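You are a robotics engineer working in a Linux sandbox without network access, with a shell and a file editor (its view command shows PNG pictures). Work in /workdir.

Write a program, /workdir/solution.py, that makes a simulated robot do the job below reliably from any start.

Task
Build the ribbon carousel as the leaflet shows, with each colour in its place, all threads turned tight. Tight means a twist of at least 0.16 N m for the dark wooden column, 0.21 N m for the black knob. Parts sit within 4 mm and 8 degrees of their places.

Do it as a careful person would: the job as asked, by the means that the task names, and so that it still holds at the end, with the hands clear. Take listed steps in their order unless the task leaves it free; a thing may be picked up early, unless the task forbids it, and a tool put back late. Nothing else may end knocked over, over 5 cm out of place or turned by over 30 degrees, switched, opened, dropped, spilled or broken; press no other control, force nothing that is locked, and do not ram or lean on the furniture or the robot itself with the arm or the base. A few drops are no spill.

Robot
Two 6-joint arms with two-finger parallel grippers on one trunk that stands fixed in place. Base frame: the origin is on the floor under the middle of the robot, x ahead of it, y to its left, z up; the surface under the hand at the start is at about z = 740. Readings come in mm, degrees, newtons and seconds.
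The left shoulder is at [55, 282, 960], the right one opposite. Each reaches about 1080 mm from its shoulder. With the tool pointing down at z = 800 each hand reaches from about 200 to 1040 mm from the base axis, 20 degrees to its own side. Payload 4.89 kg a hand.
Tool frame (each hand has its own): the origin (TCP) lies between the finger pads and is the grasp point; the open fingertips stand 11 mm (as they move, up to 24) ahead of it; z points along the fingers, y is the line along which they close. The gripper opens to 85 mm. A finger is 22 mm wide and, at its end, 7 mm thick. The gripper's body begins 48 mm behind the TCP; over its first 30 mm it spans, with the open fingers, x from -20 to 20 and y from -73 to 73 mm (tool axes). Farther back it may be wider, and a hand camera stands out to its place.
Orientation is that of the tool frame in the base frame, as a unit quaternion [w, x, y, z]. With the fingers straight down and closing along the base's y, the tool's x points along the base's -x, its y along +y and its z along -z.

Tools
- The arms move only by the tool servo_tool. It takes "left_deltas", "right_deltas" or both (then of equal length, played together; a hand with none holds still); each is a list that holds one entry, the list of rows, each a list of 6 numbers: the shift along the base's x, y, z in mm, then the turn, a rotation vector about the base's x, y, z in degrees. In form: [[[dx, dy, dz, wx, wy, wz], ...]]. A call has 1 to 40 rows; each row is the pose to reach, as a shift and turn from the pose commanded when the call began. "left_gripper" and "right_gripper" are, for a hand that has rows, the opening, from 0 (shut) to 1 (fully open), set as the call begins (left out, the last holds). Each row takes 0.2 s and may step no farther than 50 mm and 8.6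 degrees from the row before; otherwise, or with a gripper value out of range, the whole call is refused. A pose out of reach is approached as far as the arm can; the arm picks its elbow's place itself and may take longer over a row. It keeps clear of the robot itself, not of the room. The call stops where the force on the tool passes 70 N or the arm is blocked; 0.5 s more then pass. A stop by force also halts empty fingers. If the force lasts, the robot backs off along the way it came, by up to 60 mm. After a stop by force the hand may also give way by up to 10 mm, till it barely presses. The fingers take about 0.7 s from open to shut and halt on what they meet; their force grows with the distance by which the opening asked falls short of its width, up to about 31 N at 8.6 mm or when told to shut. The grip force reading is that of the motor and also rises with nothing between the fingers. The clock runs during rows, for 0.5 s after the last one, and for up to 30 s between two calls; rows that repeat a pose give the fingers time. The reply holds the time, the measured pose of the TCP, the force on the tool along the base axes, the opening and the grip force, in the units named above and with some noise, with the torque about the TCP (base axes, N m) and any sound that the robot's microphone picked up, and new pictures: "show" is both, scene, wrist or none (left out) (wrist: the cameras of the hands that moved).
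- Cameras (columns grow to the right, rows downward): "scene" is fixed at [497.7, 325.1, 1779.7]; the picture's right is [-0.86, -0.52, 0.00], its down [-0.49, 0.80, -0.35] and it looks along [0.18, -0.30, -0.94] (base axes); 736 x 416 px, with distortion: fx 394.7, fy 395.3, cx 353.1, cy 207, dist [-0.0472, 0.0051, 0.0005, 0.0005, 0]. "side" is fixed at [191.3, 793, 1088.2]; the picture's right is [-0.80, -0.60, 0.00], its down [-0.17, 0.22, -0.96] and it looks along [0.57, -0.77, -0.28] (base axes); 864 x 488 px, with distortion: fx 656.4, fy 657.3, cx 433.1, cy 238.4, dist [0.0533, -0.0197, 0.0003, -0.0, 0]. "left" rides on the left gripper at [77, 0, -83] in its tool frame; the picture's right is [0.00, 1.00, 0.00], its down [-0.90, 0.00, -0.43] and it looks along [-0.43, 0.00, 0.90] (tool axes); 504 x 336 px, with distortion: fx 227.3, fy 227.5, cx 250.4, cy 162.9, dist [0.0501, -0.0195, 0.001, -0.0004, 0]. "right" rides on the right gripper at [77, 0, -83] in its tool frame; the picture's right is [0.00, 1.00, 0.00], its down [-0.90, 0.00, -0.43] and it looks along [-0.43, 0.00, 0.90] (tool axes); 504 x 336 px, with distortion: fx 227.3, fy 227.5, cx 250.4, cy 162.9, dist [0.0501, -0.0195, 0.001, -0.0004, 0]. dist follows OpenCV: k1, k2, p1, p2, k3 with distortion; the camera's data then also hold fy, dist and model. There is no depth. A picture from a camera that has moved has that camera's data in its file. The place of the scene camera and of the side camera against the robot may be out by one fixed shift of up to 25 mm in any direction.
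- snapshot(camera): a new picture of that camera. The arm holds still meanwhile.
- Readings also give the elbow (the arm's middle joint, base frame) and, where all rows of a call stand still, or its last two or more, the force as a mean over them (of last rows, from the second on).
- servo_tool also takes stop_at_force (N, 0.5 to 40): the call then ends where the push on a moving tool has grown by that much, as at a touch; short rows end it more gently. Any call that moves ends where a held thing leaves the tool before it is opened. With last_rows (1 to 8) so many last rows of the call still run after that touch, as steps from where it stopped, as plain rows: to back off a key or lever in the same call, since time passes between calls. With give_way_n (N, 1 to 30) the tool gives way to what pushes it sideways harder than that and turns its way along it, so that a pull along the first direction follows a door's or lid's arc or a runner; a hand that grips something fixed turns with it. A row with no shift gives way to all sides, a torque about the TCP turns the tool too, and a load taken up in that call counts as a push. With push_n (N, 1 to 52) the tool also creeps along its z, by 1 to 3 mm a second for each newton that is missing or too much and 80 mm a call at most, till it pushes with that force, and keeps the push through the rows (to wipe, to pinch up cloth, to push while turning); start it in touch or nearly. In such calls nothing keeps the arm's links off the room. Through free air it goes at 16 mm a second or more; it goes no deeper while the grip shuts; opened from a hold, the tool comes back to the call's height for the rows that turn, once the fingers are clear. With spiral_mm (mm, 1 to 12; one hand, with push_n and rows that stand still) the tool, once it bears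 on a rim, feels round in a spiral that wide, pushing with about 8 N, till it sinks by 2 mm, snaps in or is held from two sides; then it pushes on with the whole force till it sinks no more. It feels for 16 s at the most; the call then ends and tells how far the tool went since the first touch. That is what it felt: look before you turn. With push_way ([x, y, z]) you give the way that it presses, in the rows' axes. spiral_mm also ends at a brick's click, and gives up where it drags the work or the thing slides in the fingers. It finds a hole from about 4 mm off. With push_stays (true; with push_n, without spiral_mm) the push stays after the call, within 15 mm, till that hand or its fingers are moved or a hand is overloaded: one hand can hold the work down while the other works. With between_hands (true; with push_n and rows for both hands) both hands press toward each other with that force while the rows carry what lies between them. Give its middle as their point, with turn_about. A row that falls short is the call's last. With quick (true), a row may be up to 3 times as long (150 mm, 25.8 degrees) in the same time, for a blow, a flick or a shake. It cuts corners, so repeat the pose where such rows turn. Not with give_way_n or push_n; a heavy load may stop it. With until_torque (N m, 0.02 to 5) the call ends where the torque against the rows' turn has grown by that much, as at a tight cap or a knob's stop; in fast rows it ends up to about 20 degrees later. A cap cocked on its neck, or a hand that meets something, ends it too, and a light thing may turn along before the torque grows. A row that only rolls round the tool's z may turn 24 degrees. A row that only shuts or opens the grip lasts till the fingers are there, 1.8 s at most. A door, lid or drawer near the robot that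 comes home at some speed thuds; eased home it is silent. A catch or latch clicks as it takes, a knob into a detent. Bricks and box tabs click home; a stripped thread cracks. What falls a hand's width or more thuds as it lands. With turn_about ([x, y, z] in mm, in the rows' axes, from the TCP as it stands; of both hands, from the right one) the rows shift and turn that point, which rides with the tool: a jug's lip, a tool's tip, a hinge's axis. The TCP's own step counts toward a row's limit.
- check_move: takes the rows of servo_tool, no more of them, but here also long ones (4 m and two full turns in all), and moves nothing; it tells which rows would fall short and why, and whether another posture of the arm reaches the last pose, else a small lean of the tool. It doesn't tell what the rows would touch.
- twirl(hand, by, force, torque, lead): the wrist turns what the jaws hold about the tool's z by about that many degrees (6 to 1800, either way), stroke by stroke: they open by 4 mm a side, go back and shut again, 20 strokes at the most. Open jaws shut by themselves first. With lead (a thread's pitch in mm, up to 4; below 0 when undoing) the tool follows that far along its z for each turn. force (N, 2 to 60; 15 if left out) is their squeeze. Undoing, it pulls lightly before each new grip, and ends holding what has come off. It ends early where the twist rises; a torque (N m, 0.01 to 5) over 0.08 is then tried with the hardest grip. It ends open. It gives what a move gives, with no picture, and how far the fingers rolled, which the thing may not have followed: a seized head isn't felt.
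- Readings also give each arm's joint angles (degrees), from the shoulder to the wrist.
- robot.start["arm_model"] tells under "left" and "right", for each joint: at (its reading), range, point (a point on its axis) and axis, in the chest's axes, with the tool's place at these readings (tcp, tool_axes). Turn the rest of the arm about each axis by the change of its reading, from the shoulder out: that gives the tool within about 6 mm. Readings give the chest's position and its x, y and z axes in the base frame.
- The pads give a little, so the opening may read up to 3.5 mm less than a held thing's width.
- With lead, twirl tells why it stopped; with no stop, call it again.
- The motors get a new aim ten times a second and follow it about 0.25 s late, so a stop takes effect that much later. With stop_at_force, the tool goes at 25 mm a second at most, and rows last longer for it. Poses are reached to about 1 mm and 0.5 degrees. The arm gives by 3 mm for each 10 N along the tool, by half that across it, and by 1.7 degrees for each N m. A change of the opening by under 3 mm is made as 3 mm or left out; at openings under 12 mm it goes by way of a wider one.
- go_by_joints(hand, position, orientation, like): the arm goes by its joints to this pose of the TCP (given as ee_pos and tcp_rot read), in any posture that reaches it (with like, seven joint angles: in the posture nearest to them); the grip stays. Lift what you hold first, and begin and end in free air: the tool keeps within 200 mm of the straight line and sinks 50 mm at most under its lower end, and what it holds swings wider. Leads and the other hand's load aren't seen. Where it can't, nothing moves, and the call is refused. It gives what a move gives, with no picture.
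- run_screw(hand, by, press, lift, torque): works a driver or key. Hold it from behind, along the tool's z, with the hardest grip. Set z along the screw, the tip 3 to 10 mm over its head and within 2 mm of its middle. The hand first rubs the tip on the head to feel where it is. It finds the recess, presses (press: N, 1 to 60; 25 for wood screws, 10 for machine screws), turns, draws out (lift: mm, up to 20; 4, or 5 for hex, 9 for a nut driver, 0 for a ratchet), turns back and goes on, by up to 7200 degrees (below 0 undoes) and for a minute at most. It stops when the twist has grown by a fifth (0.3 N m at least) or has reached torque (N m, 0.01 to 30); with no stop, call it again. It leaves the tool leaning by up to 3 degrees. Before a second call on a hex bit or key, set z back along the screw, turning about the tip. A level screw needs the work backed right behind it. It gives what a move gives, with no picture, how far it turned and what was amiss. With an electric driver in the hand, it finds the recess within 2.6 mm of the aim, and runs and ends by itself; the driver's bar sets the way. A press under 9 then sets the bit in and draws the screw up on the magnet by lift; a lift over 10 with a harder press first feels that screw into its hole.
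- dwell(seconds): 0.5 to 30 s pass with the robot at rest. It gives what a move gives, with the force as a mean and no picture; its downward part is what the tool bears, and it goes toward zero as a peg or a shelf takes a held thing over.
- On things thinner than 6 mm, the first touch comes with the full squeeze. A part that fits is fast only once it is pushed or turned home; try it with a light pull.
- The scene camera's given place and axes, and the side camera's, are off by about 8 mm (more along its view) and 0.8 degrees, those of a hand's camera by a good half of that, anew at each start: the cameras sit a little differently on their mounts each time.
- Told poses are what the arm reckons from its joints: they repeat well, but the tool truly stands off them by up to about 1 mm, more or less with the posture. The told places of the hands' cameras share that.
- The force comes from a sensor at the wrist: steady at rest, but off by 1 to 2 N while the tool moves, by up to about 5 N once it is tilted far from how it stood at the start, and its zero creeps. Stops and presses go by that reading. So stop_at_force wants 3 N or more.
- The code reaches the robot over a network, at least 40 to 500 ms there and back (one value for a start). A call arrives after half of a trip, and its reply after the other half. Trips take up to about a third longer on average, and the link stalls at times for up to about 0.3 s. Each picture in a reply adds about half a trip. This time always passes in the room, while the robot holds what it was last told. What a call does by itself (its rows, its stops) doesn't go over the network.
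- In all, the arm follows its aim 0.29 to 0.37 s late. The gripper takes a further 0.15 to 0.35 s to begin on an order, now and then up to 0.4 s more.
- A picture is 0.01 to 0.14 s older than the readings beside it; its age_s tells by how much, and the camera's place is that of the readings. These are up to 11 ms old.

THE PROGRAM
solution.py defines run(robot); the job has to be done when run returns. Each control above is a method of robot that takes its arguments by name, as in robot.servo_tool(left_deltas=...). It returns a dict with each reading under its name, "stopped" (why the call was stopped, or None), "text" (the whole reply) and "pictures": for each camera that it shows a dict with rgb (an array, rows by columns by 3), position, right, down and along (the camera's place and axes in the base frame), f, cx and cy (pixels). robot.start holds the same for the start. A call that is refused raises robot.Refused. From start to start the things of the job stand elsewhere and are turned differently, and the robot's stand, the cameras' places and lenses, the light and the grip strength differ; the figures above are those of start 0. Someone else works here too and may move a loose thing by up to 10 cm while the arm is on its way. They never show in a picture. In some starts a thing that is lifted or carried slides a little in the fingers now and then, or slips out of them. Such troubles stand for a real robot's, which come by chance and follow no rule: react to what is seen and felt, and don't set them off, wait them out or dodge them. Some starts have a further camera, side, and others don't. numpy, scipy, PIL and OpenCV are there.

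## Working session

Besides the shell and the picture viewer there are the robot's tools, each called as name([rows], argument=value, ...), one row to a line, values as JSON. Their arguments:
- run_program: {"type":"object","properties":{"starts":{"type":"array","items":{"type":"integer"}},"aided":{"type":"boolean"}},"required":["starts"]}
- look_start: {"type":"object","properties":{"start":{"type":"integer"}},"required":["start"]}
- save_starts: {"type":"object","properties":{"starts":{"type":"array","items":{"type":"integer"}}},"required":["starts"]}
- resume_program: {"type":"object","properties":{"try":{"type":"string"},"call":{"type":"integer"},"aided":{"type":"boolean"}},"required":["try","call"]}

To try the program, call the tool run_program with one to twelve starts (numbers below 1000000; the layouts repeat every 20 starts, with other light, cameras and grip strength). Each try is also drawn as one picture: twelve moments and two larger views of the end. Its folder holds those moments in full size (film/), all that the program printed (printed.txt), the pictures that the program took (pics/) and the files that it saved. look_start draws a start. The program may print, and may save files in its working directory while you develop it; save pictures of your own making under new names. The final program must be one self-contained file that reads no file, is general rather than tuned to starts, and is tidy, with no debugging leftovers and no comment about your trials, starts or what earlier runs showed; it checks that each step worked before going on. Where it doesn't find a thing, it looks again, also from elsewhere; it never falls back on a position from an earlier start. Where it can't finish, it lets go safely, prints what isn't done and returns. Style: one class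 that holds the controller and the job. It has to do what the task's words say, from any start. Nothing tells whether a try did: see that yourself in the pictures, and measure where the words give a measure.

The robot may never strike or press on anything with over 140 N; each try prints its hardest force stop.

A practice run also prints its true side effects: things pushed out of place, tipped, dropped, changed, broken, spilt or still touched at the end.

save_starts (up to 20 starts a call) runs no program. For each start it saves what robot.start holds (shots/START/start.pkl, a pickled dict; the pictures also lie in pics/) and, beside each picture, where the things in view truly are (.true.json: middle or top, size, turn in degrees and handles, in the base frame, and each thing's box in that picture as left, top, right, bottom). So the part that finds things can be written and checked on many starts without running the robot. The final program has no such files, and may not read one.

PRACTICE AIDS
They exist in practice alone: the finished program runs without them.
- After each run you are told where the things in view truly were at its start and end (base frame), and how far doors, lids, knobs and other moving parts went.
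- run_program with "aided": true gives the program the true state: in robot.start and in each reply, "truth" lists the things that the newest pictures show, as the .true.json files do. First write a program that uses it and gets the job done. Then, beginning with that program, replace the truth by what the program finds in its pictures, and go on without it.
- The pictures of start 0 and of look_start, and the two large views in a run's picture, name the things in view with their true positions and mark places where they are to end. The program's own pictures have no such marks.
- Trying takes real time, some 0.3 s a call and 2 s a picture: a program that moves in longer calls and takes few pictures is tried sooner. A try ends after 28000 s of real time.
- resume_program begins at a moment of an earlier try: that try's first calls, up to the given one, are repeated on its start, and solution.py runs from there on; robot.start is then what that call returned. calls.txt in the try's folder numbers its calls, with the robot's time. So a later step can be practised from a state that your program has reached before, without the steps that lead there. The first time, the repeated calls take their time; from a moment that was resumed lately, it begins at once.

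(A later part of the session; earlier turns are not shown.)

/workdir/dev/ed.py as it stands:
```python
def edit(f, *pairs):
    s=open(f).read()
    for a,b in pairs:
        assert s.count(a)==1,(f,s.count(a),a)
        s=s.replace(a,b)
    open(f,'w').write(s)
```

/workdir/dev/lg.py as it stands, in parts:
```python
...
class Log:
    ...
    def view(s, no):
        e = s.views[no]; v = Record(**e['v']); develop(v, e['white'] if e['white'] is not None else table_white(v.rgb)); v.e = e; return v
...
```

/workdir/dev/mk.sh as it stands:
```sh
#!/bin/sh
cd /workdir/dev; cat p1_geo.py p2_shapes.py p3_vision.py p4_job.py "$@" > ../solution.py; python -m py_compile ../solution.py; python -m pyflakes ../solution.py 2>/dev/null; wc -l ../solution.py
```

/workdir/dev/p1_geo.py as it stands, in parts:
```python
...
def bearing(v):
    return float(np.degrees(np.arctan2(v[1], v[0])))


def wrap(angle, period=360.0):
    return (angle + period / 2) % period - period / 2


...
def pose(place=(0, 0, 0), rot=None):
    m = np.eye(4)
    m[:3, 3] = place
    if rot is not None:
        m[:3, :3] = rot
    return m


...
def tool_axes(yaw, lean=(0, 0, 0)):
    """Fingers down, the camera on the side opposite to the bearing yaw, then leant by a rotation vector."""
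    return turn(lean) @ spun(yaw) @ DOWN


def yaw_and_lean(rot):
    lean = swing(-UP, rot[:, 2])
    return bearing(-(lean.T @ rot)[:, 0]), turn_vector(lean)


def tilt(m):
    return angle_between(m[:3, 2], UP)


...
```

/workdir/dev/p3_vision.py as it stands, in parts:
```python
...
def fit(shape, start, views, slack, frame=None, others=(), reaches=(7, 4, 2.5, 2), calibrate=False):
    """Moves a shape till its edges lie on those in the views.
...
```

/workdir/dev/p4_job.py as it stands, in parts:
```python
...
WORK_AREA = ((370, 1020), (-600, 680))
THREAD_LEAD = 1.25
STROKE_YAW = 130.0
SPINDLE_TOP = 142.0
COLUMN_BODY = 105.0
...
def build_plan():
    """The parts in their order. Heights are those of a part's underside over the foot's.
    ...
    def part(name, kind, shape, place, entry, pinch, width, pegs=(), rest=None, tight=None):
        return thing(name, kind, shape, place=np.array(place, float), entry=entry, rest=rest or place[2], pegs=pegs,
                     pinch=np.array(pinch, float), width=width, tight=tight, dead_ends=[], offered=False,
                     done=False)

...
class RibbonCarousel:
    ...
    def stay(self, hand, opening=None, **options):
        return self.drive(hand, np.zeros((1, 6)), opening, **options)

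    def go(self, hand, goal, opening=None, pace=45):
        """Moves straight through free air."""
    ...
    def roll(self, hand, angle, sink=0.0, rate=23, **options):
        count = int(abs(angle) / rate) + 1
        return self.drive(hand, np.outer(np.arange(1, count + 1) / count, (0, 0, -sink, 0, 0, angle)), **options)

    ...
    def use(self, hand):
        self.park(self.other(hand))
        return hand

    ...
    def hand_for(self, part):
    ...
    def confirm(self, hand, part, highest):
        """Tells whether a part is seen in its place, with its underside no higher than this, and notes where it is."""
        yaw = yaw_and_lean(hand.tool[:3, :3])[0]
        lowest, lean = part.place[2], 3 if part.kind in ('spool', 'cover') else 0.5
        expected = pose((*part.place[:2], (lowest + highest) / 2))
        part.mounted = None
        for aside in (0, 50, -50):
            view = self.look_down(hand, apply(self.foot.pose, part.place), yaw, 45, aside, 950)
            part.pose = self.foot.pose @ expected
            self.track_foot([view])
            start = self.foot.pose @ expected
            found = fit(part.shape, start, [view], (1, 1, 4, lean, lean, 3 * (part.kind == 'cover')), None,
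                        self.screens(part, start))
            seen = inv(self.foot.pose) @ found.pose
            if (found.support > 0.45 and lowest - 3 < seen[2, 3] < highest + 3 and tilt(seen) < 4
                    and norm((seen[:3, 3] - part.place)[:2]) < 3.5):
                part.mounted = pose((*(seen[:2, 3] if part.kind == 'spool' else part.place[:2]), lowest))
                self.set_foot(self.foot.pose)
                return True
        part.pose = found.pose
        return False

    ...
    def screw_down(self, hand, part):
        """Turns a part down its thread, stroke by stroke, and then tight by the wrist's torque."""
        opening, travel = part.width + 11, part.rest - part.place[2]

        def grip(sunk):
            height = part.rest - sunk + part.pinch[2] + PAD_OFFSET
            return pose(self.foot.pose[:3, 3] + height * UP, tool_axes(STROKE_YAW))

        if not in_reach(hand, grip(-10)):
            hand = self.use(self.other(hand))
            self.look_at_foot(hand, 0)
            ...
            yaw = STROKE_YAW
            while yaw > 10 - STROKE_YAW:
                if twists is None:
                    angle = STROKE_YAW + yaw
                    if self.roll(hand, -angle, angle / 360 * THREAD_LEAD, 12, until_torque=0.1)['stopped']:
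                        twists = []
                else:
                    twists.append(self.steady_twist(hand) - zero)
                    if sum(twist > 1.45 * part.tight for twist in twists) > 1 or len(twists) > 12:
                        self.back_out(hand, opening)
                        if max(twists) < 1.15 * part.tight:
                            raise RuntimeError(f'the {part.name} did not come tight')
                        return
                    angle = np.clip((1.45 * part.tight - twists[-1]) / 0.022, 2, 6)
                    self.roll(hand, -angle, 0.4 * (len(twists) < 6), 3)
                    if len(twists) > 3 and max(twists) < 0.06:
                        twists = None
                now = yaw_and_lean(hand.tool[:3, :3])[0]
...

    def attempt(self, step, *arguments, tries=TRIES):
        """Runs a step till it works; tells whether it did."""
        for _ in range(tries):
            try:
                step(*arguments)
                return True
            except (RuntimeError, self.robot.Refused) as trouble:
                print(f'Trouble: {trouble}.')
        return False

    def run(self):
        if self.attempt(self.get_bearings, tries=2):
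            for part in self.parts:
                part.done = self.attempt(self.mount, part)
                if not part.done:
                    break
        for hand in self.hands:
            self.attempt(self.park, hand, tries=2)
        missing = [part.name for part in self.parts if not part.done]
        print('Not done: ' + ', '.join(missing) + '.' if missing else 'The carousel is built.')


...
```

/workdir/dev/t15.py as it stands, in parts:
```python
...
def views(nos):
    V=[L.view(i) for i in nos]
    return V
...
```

```bash
cd /workdir/dev; cat > p9_x.py <<'E'

class X(RibbonCarousel):
    def __init__(s, robot):
        s.robot = robot
        s.left, s.right = s.hands = [Record(name=n, side=d, load=None, held=None, white=None) for n, d in (('left', 1), ('right', -1))]
        s.read(robot.start)
        for h in s.hands: h.aim = h.tool
        s.h = s.right; s.foot_yaw = None; s.out = []
    def read(s, r):
        super().read(r); s.r = r
    def yaw(s): return yaw_and_lean(s.h.tool[:3, :3])[0]
    def st(s):
        s.stay(s.h); t = [s.h.twist]
        s.stay(s.h, show='wrist'); t.append(s.h.twist)
        d = {t['name']: t for t in s.r['truth']}; s.d = d
        f, c, k = d.get('carousel foot'), d.get('three-armed cover'), d.get('black knob')
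        if f: s.foot_yaw = f['yaw']
        s.tw = np.mean(t); s.cv = wrap(c['yaw'] - s.foot_yaw, 120)
        s.out.append('%.0f/k%.0f c%+.0f T%.2f F%.0f' % (s.yaw(), k['yaw'], s.cv, s.tw, s.r['right_force'][2]))
    def flush(s, tag):
        print(tag, 'foot', s.foot_yaw, ' | '.join(s.out)); s.out = []
    def tighten(s, tag, sink=0.0, step=5, goal=0.28):
        s.stay(s.h, 0); s.roll(s.h, -200, 0.3, 12, until_torque=0.1); s.st()
        for i in range(9):
            s.roll(s.h, -step, sink * (i < 3), 3); s.st()
            if s.tw > goal: break
        s.flush(tag)
    def undo(s, z):
        for a in (6, 6, 8, 40):
            s.roll(s.h, a, 0, 6); s.st()
        s.stay(s.h, 42.5); s.go(s.h, pose((*s.h.aim[:2, 3], z), tool_axes(100))); s.st(); s.flush('  undo')
def run(robot):
    x = X(robot); z = x.h.tool[2, 3]; x.st(); x.flush('start z %.1f' % z)
    for tag, sink in (('base', 0.65), ('nosink', 0), ('pull', -0.5), ('pull', -0.5), ('nosink', 0), ('hard', 1.2)):
        x.tighten(tag, sink); x.undo(z)
E
sh mk.sh p9_x.py
```

```text
1401 ../solution.py
```

resume_program(try="022_start156", call=551, aided=true)

```text
start 156: the program ran to its end; ended at 1272 s after 215 calls; force stops 0; side effects: none; picture: runs/023_start156/film.png
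truly, at the start (base frame, mm): carousel foot middle [773.0, -17.0, 758.0], turned -155.0 degrees; wooden spindle middle [664.0, -394.0, 807.0], turned -85.0 degrees; wooden spindle middle [739.0, -387.0, 807.0], turned -85.0 degrees; wooden spindle middle [814.0, -380.0, 807.0], turned -85.0 degrees; purple ribbon spool middle [582.0, 204.0, 766.0], turned -114.0 degrees; yellow ribbon spool middle [827.0, 404.0, 765.0], turned -175.0 degrees; red ribbon spool middle [755.0, 233.0, 761.0], turned -90.0 degrees; teal ribbon spool middle [582.0, 381.0, 759.0], turned 94.0 degrees; pink ribbon spool middle [697.0, 308.0, 756.0], turned -83.0 degrees; blue ribbon spool middle [823.0, 309.0, 761.0], turned 86.0 degrees; orange ribbon spool middle [848.0, 229.0, 760.0], turned 36.0 degrees; green ribbon spool middle [682.0, 183.0, 755.0], turned 14.0 degrees; three-armed cover middle [861.0, -251.0, 760.0], turned -85.0 degrees; dark wooden column middle [717.0, -309.0, 808.0], turned -85.0 degrees; black knob middle [757.0, -181.0, 758.0], turned -131.0 degrees; ribbon spool board middle [755.0, 315.0, 743.0], turned -90.0 degrees
truly, at the end (base frame, mm): carousel foot middle [773.0, -17.0, 758.0], turned 176.0 degrees; wooden spindle middle [770.0, -71.0, 821.0], turned -128.0 degrees; wooden spindle middle [821.0, 7.0, 821.0], turned -104.0 degrees; wooden spindle middle [728.0, 12.0, 821.0], turned -128.0 degrees; purple ribbon spool middle [770.0, -71.0, 797.0], turned 175.0 degrees; yellow ribbon spool middle [770.0, -71.0, 837.0], turned 131.0 degrees; red ribbon spool middle [821.0, 7.0, 791.0], turned -92.0 degrees; teal ribbon spool middle [821.0, 7.0, 820.0], turned 96.0 degrees; pink ribbon spool middle [821.0, 7.0, 844.0], turned -101.0 degrees;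 blue ribbon spool middle [728.0, 13.0, 791.0], turned 49.0 degrees; orange ribbon spool middle [728.0, 12.0, 820.0], turned -1.0 degrees; green ribbon spool middle [728.0, 12.0, 844.0], turned -20.0 degrees; three-armed cover middle [785.0, -11.0, 869.0], turned -61.0 degrees; dark wooden column middle [773.0, -17.0, 823.0], turned -41.0 degrees; black knob middle [773.0, -17.0, 886.0], turned -74.0 degrees; ribbon carousel leaflet middle [1083.0, 29.0, 873.0], turned -87.0 degrees
truly, parts that move: closet door slides from 0 (shut) to 880 (open) mm: 880 at the start, 880 to 880 on the way, 880 at the end
start z 903.7 foot -155.0 130/k-57 c-1 T0.01 F0
base foot -155.0 58/k-129 c-3 T-0.12 F0 | 53/k-133 c-3 T0.18 F2 | 48/k-138 c-4 T0.21 F2 | 44/k-143 c-7 T0.28 F4 | 39/k-148 c-9 T0.32 F4
  undo foot -155.0 44/k-143 c-5 T-0.22 F4 | 50/k-137 c+1 T-0.18 F4 | 58/k-129 c+9 T-0.21 F4 | 98/k-95 c+1 T-0.03 F5 | 100/k-95 c+1 T-0.01 F0
nosink foot -155.0 75/k-121 c+5 T-0.10 F1 | 70/k-125 c+0 T0.09 F0 | 65/k-130 c-5 T0.15 F0 | 60/k-135 c-9 T0.24 F0 | 56/k-139 c-10 T0.29 F-0
  undo foot -155.0 61/k-134 c-5 T-0.14 F-0 | 67/k-128 c+1 T-0.12 F0 | 75/k-120 c+8 T-0.11 F-0 | 115/k-80 c+2 T-0.01 F0 | 100/k-80 c+2 T0.00 F-0
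pull foot 175.0 65/k-115 c+0 T-0.04 F-1 | 61/k-119 c-4 T0.07 F-1 | 56/k-124 c-9 T0.15 F-4 | 51/k-129 c-10 T0.15 F-8 | 46/k-134 c-11 T0.10 F-8 | 40/k-139 c-11 T0.11 F-8 | 36/k-144 c-10 T0.20 F-5 | 31/k-149 c-11 T0.20 F-5 | 26/k-154 c-12 T0.24 F-5 | 21/k-159 c-12 T0.13 F-5
  undo foot 176.0 26/k-153 c-6 T-0.11 F-5 | 33/k-147 c+0 T-0.04 F-5 | 40/k-139 c+8 T-0.11 F-5 | 80/k-99 c+3 T-0.03 F-5 | 100/k-99 c+3 T-0.01 F-0
pull foot 176.0 64/k-134 c-5 T-0.03 F-0 | 60/k-138 c-10 T0.10 F0 | 55/k-143 c-11 T0.20 F-3 | 50/k-147 c-12 T0.22 F-3 | 45/k-151 c-13 T0.28 F-3 | 40/k-155 c-15 T0.33 F-3
  undo foot 176.0 46/k-150 c-9 T0.04 F-3 | 51/k-144 c-3 T0.01 F-4 | 59/k-136 c+5 T-0.05 F-3 | 99/k-96 c+3 T-0.03 F-3 | 100/k-96 c+3 T-0.03 F-0
nosink foot 176.0 81/k-116 c-2 T-0.01 F0 | 76/k-120 c-7 T0.05 F0 | 71/k-125 c-10 T0.12 F0 | 66/k-130 c-12 T0.22 F-0 | 61/k-135 c-13 T0.24 F-0 | 56/k-140 c-15 T0.30 F-0
  undo foot 176.0 62/k-134 c-9 T0.04 F-0 | 68/k-128 c-3 T-0.03 F-0 | 76/k-120 c+5 T-0.06 F0 | 116/k-80 c+3 T-0.01 F-0 | 100/k-80 c+3 T-0.01 F0
hard foot 176.0 66/k-114 c-5 T0.01 F0 | 61/k-119 c-10 T0.12 F2 | 56/k-124 c-12 T0.22 F4 | 51/k-128 c-14 T0.24 F8 | 46/k-133 c-15 T0.32 F8
  undo foot 176.0 52/k-127 c-9 T0.03 F8 | 58/k-122 c-4 T-0.04 F8 | 66/k-114 c+4 T-0.07 F8 | 106/k-74 c+3 T-0.06 F8 | 100/k-74 c+3 T-0.01 F0
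```

```bash
cd /workdir/dev; cp sol_022.py ../solution.py; cat > tw3.py <<'E'
from lg import *
import glob,sys
for d in sorted(sum([glob.glob(f'/workdir/runs/{a}_start*') for a in sys.argv[1:]],[])):
    run=d.split('/')[-1]; L=Log(run); S=[]
    for e in L.views:
        t={t['name']:t for t in e['truth']}; f,c,k=t.get('carousel foot'),t.get('three-armed cover'),t.get('dark wooden column')
        if e['stage']=='black knob' and f and c and k: S.append((wrap(c['yaw']-f['yaw'],120),k['yaw']-f['yaw']))
    def tw(stage):
        v=[]; cur=[]
        for st,n,r in L.calls:
            if st==stage and 'steady_twist' in n: cur.append(r['right_wrist_torque'][2])
            elif cur: v.append(np.mean(cur)); cur=[]
        return np.array(v[1:])-v[0] if v else np.zeros(1)
    a,b=tw('dark wooden column'),tw('black knob')
    if len(S)>1: print(run[9:],'cover %+.0f column %+.0f'%(S[-1][0]-S[0][0],wrap(S[-1][1]-S[0][1])),'col',a[-6:],'knob',b[-4:])
E
python tw3.py 015 021 020 | cut -c1-140
```

```text
81 cover -6 column -6 col [-0.15  0.14  0.2   0.17  0.23] knob [0.22 0.29 0.28 0.33]
82 cover +0 column +0 col [0.2  0.21 0.2  0.22 0.2  0.23] knob [-0.05  0.33]
83 cover -5 column -6 col [0.13 0.21 0.23 0.2  0.22 0.24] knob [0.2  0.22 0.29 0.31]
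84 cover -5 column -4 col [0.19 0.21 0.22 0.23 0.23 0.25] knob [0.15 0.2  0.28 0.33]
85 cover +1 column +0 col [0.17 0.14 0.21 0.21 0.22 0.5 ] knob [0.26 0.28 0.27 0.31]
87 cover -3 column -3 col [-0.28  0.27] knob [0.28 0.3  0.3  0.31]
91 cover -8 column -9 col [-0.13  0.13  0.19  0.25] knob [0.27 0.28 0.3  0.31]
92 cover -1 column +0 col [0.21 0.2  0.22 0.21 0.2  0.3 ] knob [0.28 0.29 0.22 0.38]
94 cover -6 column -6 col [-0.12  0.18  0.16  0.22  0.21  0.25] knob [0.24 0.26 0.27 0.31]
97 cover -5 column -5 col [-0.16  0.16  0.19  0.21  0.25] knob [-0.25  0.25  0.27  0.31]
98 cover -6 column -7 col [-0.18  0.13  0.22  0.24] knob [0.1  0.23 0.29 0.33]
99 cover -4 column -3 col [0.19 0.22 0.21 0.22 0.22 0.23] knob [0.11 0.25 0.29 0.31]
213 cover -2 column -6 col [-0.16  0.22  0.22  0.28  0.24] knob [-0.22  0.3   0.34  0.39]
214 cover -6 column -6 col [-0.13  0.19  0.2   0.22  0.27  0.27] knob [-0.21  0.31  0.31]
215 cover +0 column +0 col [0.22 0.21 0.2  0.19 0.27 0.34] knob [-0.05  0.3   0.33  0.33]
216 cover +0 column +0 col [0.2  0.22 0.21 0.23 0.24 0.32] knob [0.26 0.29 0.32 0.31]
217 cover -5 column -5 col [-0.16  0.15  0.22  0.24  0.23  0.24] knob [0.24 0.28 0.32 0.35]
218 cover -1 column +0 col [-0.17  0.13  0.24  0.24] knob [0.]
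219 cover +0 column +0 col [0.2  0.21 0.18 0.23 0.24 0.32] knob [0.]
224 cover +0 column +0 col [0.22 0.24 0.23 0.23 0.21 0.26] knob [-0.2   0.28  0.31  0.34]
228 cover -4 column -3 col [0.21 0.13 0.21 0.22 0.25 0.24] knob [0.23 0.28 0.31 0.33]
232 cover +0 column -1 col [0.22 0.22 0.23 0.22 0.28 0.33] knob [0.28 0.3  0.33 0.31]
233 cover +0 column +0 col [0.21 0.2  0.23 0.21 0.23 0.3 ] knob [0.27 0.29 0.35 0.36]
234 cover +1 column +1 col [0.23 0.22 0.23 0.22 0.31 0.37] knob [0.29 0.31 0.29 0.33]
235 cover -4 column -3 col [0.2  0.19 0.22 0.22 0.26 0.24] knob [0.28 0.29 0.34 0.36]
236 cover +0 column +0 col [0.22 0.22 0.25 0.23 0.22 0.5 ] knob [0.25 0.36 0.26 0.39]
237 cover -3 column -2 col [0.19 0.19 0.17 0.21 0.25 0.25] knob [0.27 0.33 0.26 0.32]
238 cover -2 column -2 col [0.18 0.2  0.22 0.23 0.24 0.25] knob [0.17 0.25 0.32 0.34]
239 cover -5 column -6 col [-0.17  0.24  0.25] knob [0.26 0.31 0.29 0.33]
240 cover -4 column -4 col [-0.16  0.18  0.22  0.24  0.25] knob [0.24 0.28 0.31 0.34]
241 cover +0 column +0 col [0.18 0.22 0.21 0.26 0.22 0.24] knob [0.]
246 cover -3 column -3 col [0.19 0.21 0.22 0.23 0.22 0.25] knob [0.23 0.3  0.31 0.32]
248 cover -2 column -3 col [-0.17  0.15  0.19  0.22  0.25  0.24] knob [0.22 0.3  0.32 0.35]
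```

```bash
cd /workdir/dev; cat > tw4.py <<'E'
from lg import *
import glob,sys
stage=sys.argv[1]; res=[]
for run in sys.argv[2:]:
    L=Log(run); rows=[]; cur=[]
    for st,n,r in L.calls:
        if st.startswith(stage) and 'steady_twist' in n:
            w,x,y,z=r['right_tcp_rot']; cur.append((yaw_and_lean(Rotation.from_quat([x,y,z,w]).as_matrix())[0],r['right_wrist_torque'][2],r['right_force'][2],r['right_finger_force']))
        elif cur: rows.append(np.array(cur)); cur=[]
    z=rows[0][:,1].mean(); res+=[r[:,1]-r[:,1].mean() for r in rows[:1]]
    print(run[9:],'zero %.2f grip %.0f'%(z,rows[-1][0,3]),' '.join('%.0f:%.0f'%(rows[1][0,0]-r[0,0],100*(r[:,1].mean()-z)) for r in rows[1:]),'| last',rows[-1][:,1]-z,'Fz %.0f'%rows[-1][:,2].mean())
print('noise',np.concatenate(res).std()*1.5**.5)
E
python tw4.py dark 015_start82 015_start85 015_start92 020_start215 020_start216 020_start219 020_start224 021_start232 021_start233 021_start234 021_start236 021_start241 015_start91 021_start239 015_start87| cut -c1-200; python tw4.py black 015_start82 015_start92 020_start213 021_start233 021_start236 021_start239 021_start235 | cut -c1-200; python - <<'E'
from lg import *
L=Log('021_start236'); r=[c for c in L.calls if 'steady_twist' in c[1]][5][2]; print({k:v for k,v in r.items() if 'right' in k and ('mean' in k or 'torque' in k)})
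E
```

```text
82 zero 0.02 grip 29 0:-13 6:11 11:16 14:17 17:19 19:21 20:20 22:21 24:20 25:22 27:20 28:23 | last [0.22 0.25 0.22] Fz 3
85 zero 0.01 grip 44 0:-17 5:17 8:14 12:21 14:21 15:22 17:50 | last [0.52 0.51 0.46] Fz 5
92 zero 0.04 grip 25 0:-5 6:12 11:20 12:22 13:22 15:21 16:20 18:22 19:21 21:20 23:30 | last [0.34 0.29 0.26] Fz 4
215 zero 0.01 grip 31 0:-8 6:12 11:15 15:20 16:18 19:22 21:21 23:20 25:19 26:27 29:34 | last [0.37 0.33 0.34] Fz 5
216 zero 0.01 grip 43 0:-11 6:14 10:16 13:20 15:22 17:21 19:23 21:24 23:32 | last [0.3  0.33 0.31] Fz 4
219 zero 0.02 grip 30 0:-15 6:14 10:15 13:21 15:20 17:20 19:21 21:18 23:23 25:24 27:32 | last [0.33 0.32 0.32] Fz 5
224 zero 0.01 grip 25 0:-12 6:15 9:20 11:22 13:24 15:23 17:23 19:21 21:26 | last [0.31 0.28 0.21] Fz 4
232 zero 0.02 grip 31 0:-10 6:15 9:17 12:21 14:21 16:21 18:22 20:22 22:23 24:22 26:28 28:33 | last [0.34 0.38 0.27] Fz 4
233 zero 0.02 grip 31 0:-16 5:10 11:19 13:19 15:19 17:21 19:20 21:23 23:21 25:23 27:30 | last [0.31 0.29 0.3 ] Fz 4
234 zero 0.04 grip 31 0:-17 5:17 8:21 10:23 12:22 14:23 16:22 18:31 20:37 | last [0.4  0.42 0.29] Fz 5
236 zero 0.03 grip 44 0:-13 6:12 11:19 13:22 15:22 17:25 19:23 21:22 22:50 | last [0.52 0.48 0.52] Fz 4
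241 zero 0.03 grip 29 0:-10 6:13 10:14 14:18 16:22 18:21 21:26 22:22 25:24 | last [0.28 0.23 0.21] Fz 5
91 zero 0.01 grip 36 0:-13 5:13 10:19 11:25 | last [0.26 0.25 0.22] Fz 2
239 zero 0.01 grip 28 0:-17 5:24 7:25 | last [0.29 0.24 0.23] Fz 3
87 zero 0.00 grip 29 0:-28 5:27 | last [0.3  0.26 0.24] Fz -0
noise 0.0051639777949432225
82 zero -0.01 grip 29 0:-5 5:33 | last [0.38 0.34 0.28] Fz -1
92 zero 0.04 grip 26 0:-5 6:9 12:13 18:23 21:22 25:28 26:29 28:22 31:38 | last [0.45 0.36 0.33] Fz 5
213 zero -0.00 grip 34 0:-4 6:1 12:2 18:1 65:-22 70:30 72:34 74:39 | last [0.44 0.38 0.34] Fz 4
233 zero 0.00 grip 31 0:-2 6:6 12:16 18:21 22:26 24:27 26:29 28:35 30:36 | last [0.45 0.35 0.29] Fz 4
236 zero 0.03 grip 44 0:-9 6:12 12:16 17:24 20:23 24:27 25:25 28:36 30:26 32:39 | last [0.42 0.4  0.33] Fz 4
239 zero 0.03 grip 28 0:-8 6:13 11:20 17:23 20:25 23:19 28:16 34:4 40:26 42:31 43:29 46:33 | last [0.41 0.31 0.26] Fz 3
235 zero -0.01 grip 35 0:-11 5:20 10:22 14:28 16:29 18:34 20:36 | last [0.42 0.34 0.31] Fz 5
noise 0.004879500364742665
{'right_mean force': [0.96, -0.13, 0.28], 'right_wrist_torque': [-0.06, 0.1, -0.07]}
```

```bash
cd /workdir/dev; cat > tw5.py <<'E'
from lg import *
import glob,sys
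parts={p.name:p for p in build_plan()}; cover=parts['cover']; knob=parts['black knob']
for d in sorted(sum([glob.glob(f'/workdir/runs/{a}_start*') for a in sys.argv[1:]],[])):
    run=d.split('/')[-1]; L=Log(run); out=[]
    vs=[i for i,e in enumerate(L.views) if e['v'].get('fr')=='confirm' and e['stage'] in('cover','black knob')]
    for i in vs[:1]+vs[-1:]:
        e=L.views[i]; t={t['name']:t for t in e['truth']}; f,c=t.get('carousel foot'),t.get('three-armed cover')
        if not(f and c): continue
        v=L.view(i); foot=[x for x in L.fits if x[0]=='fit_foot' and x[1]==[i]][0][3]
        others=[(p.shape.lumps,e['poses'][n]) for n,p in parts.items() if n!='cover' and e['poses'][n] is not None]
        r=fit(cover.shape,foot@pose(cover.place),[v],(1,1,4,3,3,3),None,others); seen=inv(foot)@r.pose
        out.append('%+.0f/%+.1f s%.2f t%.1f'%(wrap(c['yaw']-f['yaw'],120),bearing(seen[:3,0]),r.support,tilt(seen)))
    last={}
    for e in L.views:
        for t in e['truth']:
            if 'spool' in t['name'] or 'cover' in t['name'] or 'spindle' in t['name']: last[t['name']]=(t['tilt'],e['call'])
    print(run[9:],out,[(n[:6],t) for n,t in last.items() if t[0]>8])
E
python tw5.py 021 020 015| cut -c1-130
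```

```text
Traceback (most recent call last):
  File "/workdir/dev/tw5.py", line 3, in <module>
    parts={p.name:p for p in build_plan()}; cover=parts['cover']; knob=parts['black knob']
                             ^^^^^^^^^^
NameError: name 'build_plan' is not defined
```

```bash
cd /workdir/dev; sed -i "s/^import glob,sys/import glob,sys\nexec(open('p4_job.py').read())/" tw5.py; python tw5.py 021 020 015| cut -c1-130
```

```text
81 ['+0/-0.0 s0.82 t0.2', '-6/-6.0 s0.81 t0.4'] []
82 ['+0/+0.1 s0.90 t0.0', '+0/-0.0 s0.87 t0.0'] []
83 ['-1/-0.6 s0.90 t0.4', '-6/-6.0 s0.81 t0.6'] []
84 ['+0/-0.2 s0.86 t0.6', '-5/-4.2 s0.83 t0.6'] []
85 ['+0/+0.3 s0.90 t0.5', '+1/+1.2 s0.89 t1.3'] []
87 ['+1/+0.7 s0.90 t0.2', '-2/-1.9 s0.83 t0.3'] []
91 ['+0/+0.6 s0.89 t0.2', '-8/-7.4 s0.75 t2.3'] []
92 ['+0/-0.1 s0.89 t0.3', '-1/-0.2 s0.88 t0.1'] []
94 ['-1/-0.2 s0.88 t0.7', '-7/-6.2 s0.79 t0.9'] []
97 ['+1/+0.9 s0.83 t0.5', '-4/-4.8 s0.85 t1.2'] []
98 ['+0/+0.3 s0.83 t0.4', '-6/-6.0 s0.84 t0.8'] []
99 ['+0/+0.1 s0.88 t0.0', '-4/-3.5 s0.84 t0.3'] []
212 [] []
213 ['+0/-0.0 s0.87 t0.2', '-2/-1.4 s0.90 t0.1'] []
214 ['+0/+0.4 s0.90 t0.8', '-6/-5.9 s0.78 t0.5'] []
215 ['+1/+1.0 s0.85 t0.4', '+1/+0.9 s0.84 t0.4'] []
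216 ['-1/-0.2 s0.82 t0.3', '-1/-1.0 s0.80 t0.3'] []
217 ['+1/+0.3 s0.84 t0.5', '-4/-3.7 s0.80 t0.2'] []
218 ['+0/-0.3 s0.86 t0.3', '+0/-0.3 s0.86 t0.3'] []
219 ['+0/+0.7 s0.89 t0.3', '+0/+0.7 s0.89 t0.3'] []
221 [] [('purple', (13, 243))]
224 ['-1/-0.2 s0.85 t1.1', '-1/-0.4 s0.78 t0.4'] []
226 [] [('purple', (14, 311)), ('teal r', (12, 311)), ('green ', (12, 311))]
228 ['+0/+0.1 s0.83 t0.4', '-4/-3.7 s0.90 t0.2'] []
232 ['-1/-0.6 s0.88 t0.3', '-1/-0.6 s0.87 t0.2'] []
233 ['+0/+0.0 s0.83 t0.4', '+0/-0.2 s0.87 t0.4'] []
234 ['+0/+0.8 s0.91 t0.9', '+1/+0.3 s0.86 t0.8'] []
235 ['+0/-0.2 s0.81 t0.2', '-4/-3.6 s0.82 t0.2'] []
236 ['-1/-1.2 s0.85 t0.2', '-1/-1.3 s0.87 t0.3'] []
237 ['+1/+0.6 s0.87 t0.6', '-2/-2.1 s0.81 t0.4'] []
238 ['+1/+0.7 s0.87 t0.3', '-1/-1.3 s0.88 t0.9'] []
239 ['-1/-0.1 s0.88 t0.4', '-6/-5.8 s0.83 t0.3'] []
240 ['-1/-0.4 s0.85 t0.9', '-5/-5.6 s0.83 t0.9'] []
241 ['+0/+0.2 s0.76 t0.4', '+0/+0.2 s0.76 t0.4'] []
246 ['+0/-0.3 s0.92 t0.3', '-3/-3.7 s0.87 t0.6'] []
248 ['-1/-0.0 s0.83 t0.4', '-3/-3.3 s0.89 t0.5'] []
```

```bash
cd /workdir/dev; cp p4_job.py p4_job.bak022; python - <<'E'
from ed import edit
edit('p4_job.py',
("THREAD_LEAD = 1.25\n","THREAD_LEAD = 1.25\nFIRM_TWIST = 0.31\n"),
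('''        """Turns a part down its thread, stroke by stroke, and then tight by the wrist's torque."""
''','''        """Turns a part down its thread, stroke by stroke, and then in small steps till the twist is firm.

        The column has to go right to its stop, or the knob would turn it farther, and the cover with it.
        """
'''),
("""                    if sum(twist > 1.45 * part.tight for twist in twists) > 1 or len(twists) > 12:
""","""                    snug_steps = sum(twist > part.tight for twist in twists)
                    if twists[-1] > FIRM_TWIST or snug_steps > 14 or len(twists) > 24:
"""),
("""                    and norm((seen[:3, 3] - part.place)[:2]) < 3.5):
""","""                    and norm((seen[:3, 3] - part.place)[:2]) < 3.5 and abs(bearing(seen[:3, 0])) < 4.5):
"""),
("""    def attempt(self, step""","""    def inspect(self, part):
        if not self.confirm(self.use(self.hand_for(part)), part, part.rest):
            raise RuntimeError(f'the {part.name} has not stayed in its place')

    def attempt(self, step"""),
("""                if not part.done:
                    break
""","""                if not part.done:
                    break
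            else:
                cover = self.parts[-2]
                cover.done = self.attempt(self.inspect, cover, tries=1)
"""))
E
grep -n "def confirm" -A22 p4_job.py | sed -n 1,24p; python - <<'E'
from lg import *
import glob
m=0
for d in glob.glob('/workdir/runs/021_start*'):
    L=Log(d.split('/')[-1])
    m=max(m,max(t['tilt'] for e in L.views for t in e['truth'] if 'tilt' in t and 'spool' in t['name']))
    b=[abs(bearing((inv(L.views[f[1][0]]['poses']['foot'])@f[3])[:3,0])) for f in L.fits if f[0]=='confirm']
    print(d[-3:],round(max(b),1),end='; ')
print('max tilt',m)
E
```

```text
681:    def confirm(self, hand, part, highest):
682-        """Tells whether a part is seen in its place, with its underside no higher than this, and notes where it is."""
683-        yaw = yaw_and_lean(hand.tool[:3, :3])[0]
684-        lowest, lean = part.place[2], 3 if part.kind in ('spool', 'cover') else 0.5
685-        expected = pose((*part.place[:2], (lowest + highest) / 2))
686-        part.mounted = None
687-        for aside in (0, 50, -50):
688-            view = self.look_down(hand, apply(self.foot.pose, part.place), yaw, 45, aside, 950)
689-            part.pose = self.foot.pose @ expected
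690-            self.track_foot([view])
691-            start = self.foot.pose @ expected
692-            found = fit(part.shape, start, [view], (1, 1, 4, lean, lean, 3 * (part.kind == 'cover')), None,
693-                        self.screens(part, start))
694-            seen = inv(self.foot.pose) @ found.pose
695-            if (found.support > 0.45 and lowest - 3 < seen[2, 3] < highest + 3 and tilt(seen) < 4
696-                    and norm((seen[:3, 3] - part.place)[:2]) < 3.5 and abs(bearing(seen[:3, 0])) < 4.5):
697-                part.mounted = pose((*(seen[:2, 3] if part.kind == 'spool' else part.place[:2]), lowest))
698-                self.set_foot(self.foot.pose)
699-                return True
700-        part.pose = found.pose
701-        return False
702-
703-    def steady_twist(self, hand):
236 0.4; 246 0.5; 239 0.3; 248 0.3; 233 0.5; 234 0.3; 237 0.1; 238 0.3; 241 0.3; 232 0.2; 240 0.5; 235 0.5; max tilt 90
```

```bash
cd /workdir/dev; sh mk.sh p9_dev.py
```

```text
1451 ../solution.py
```

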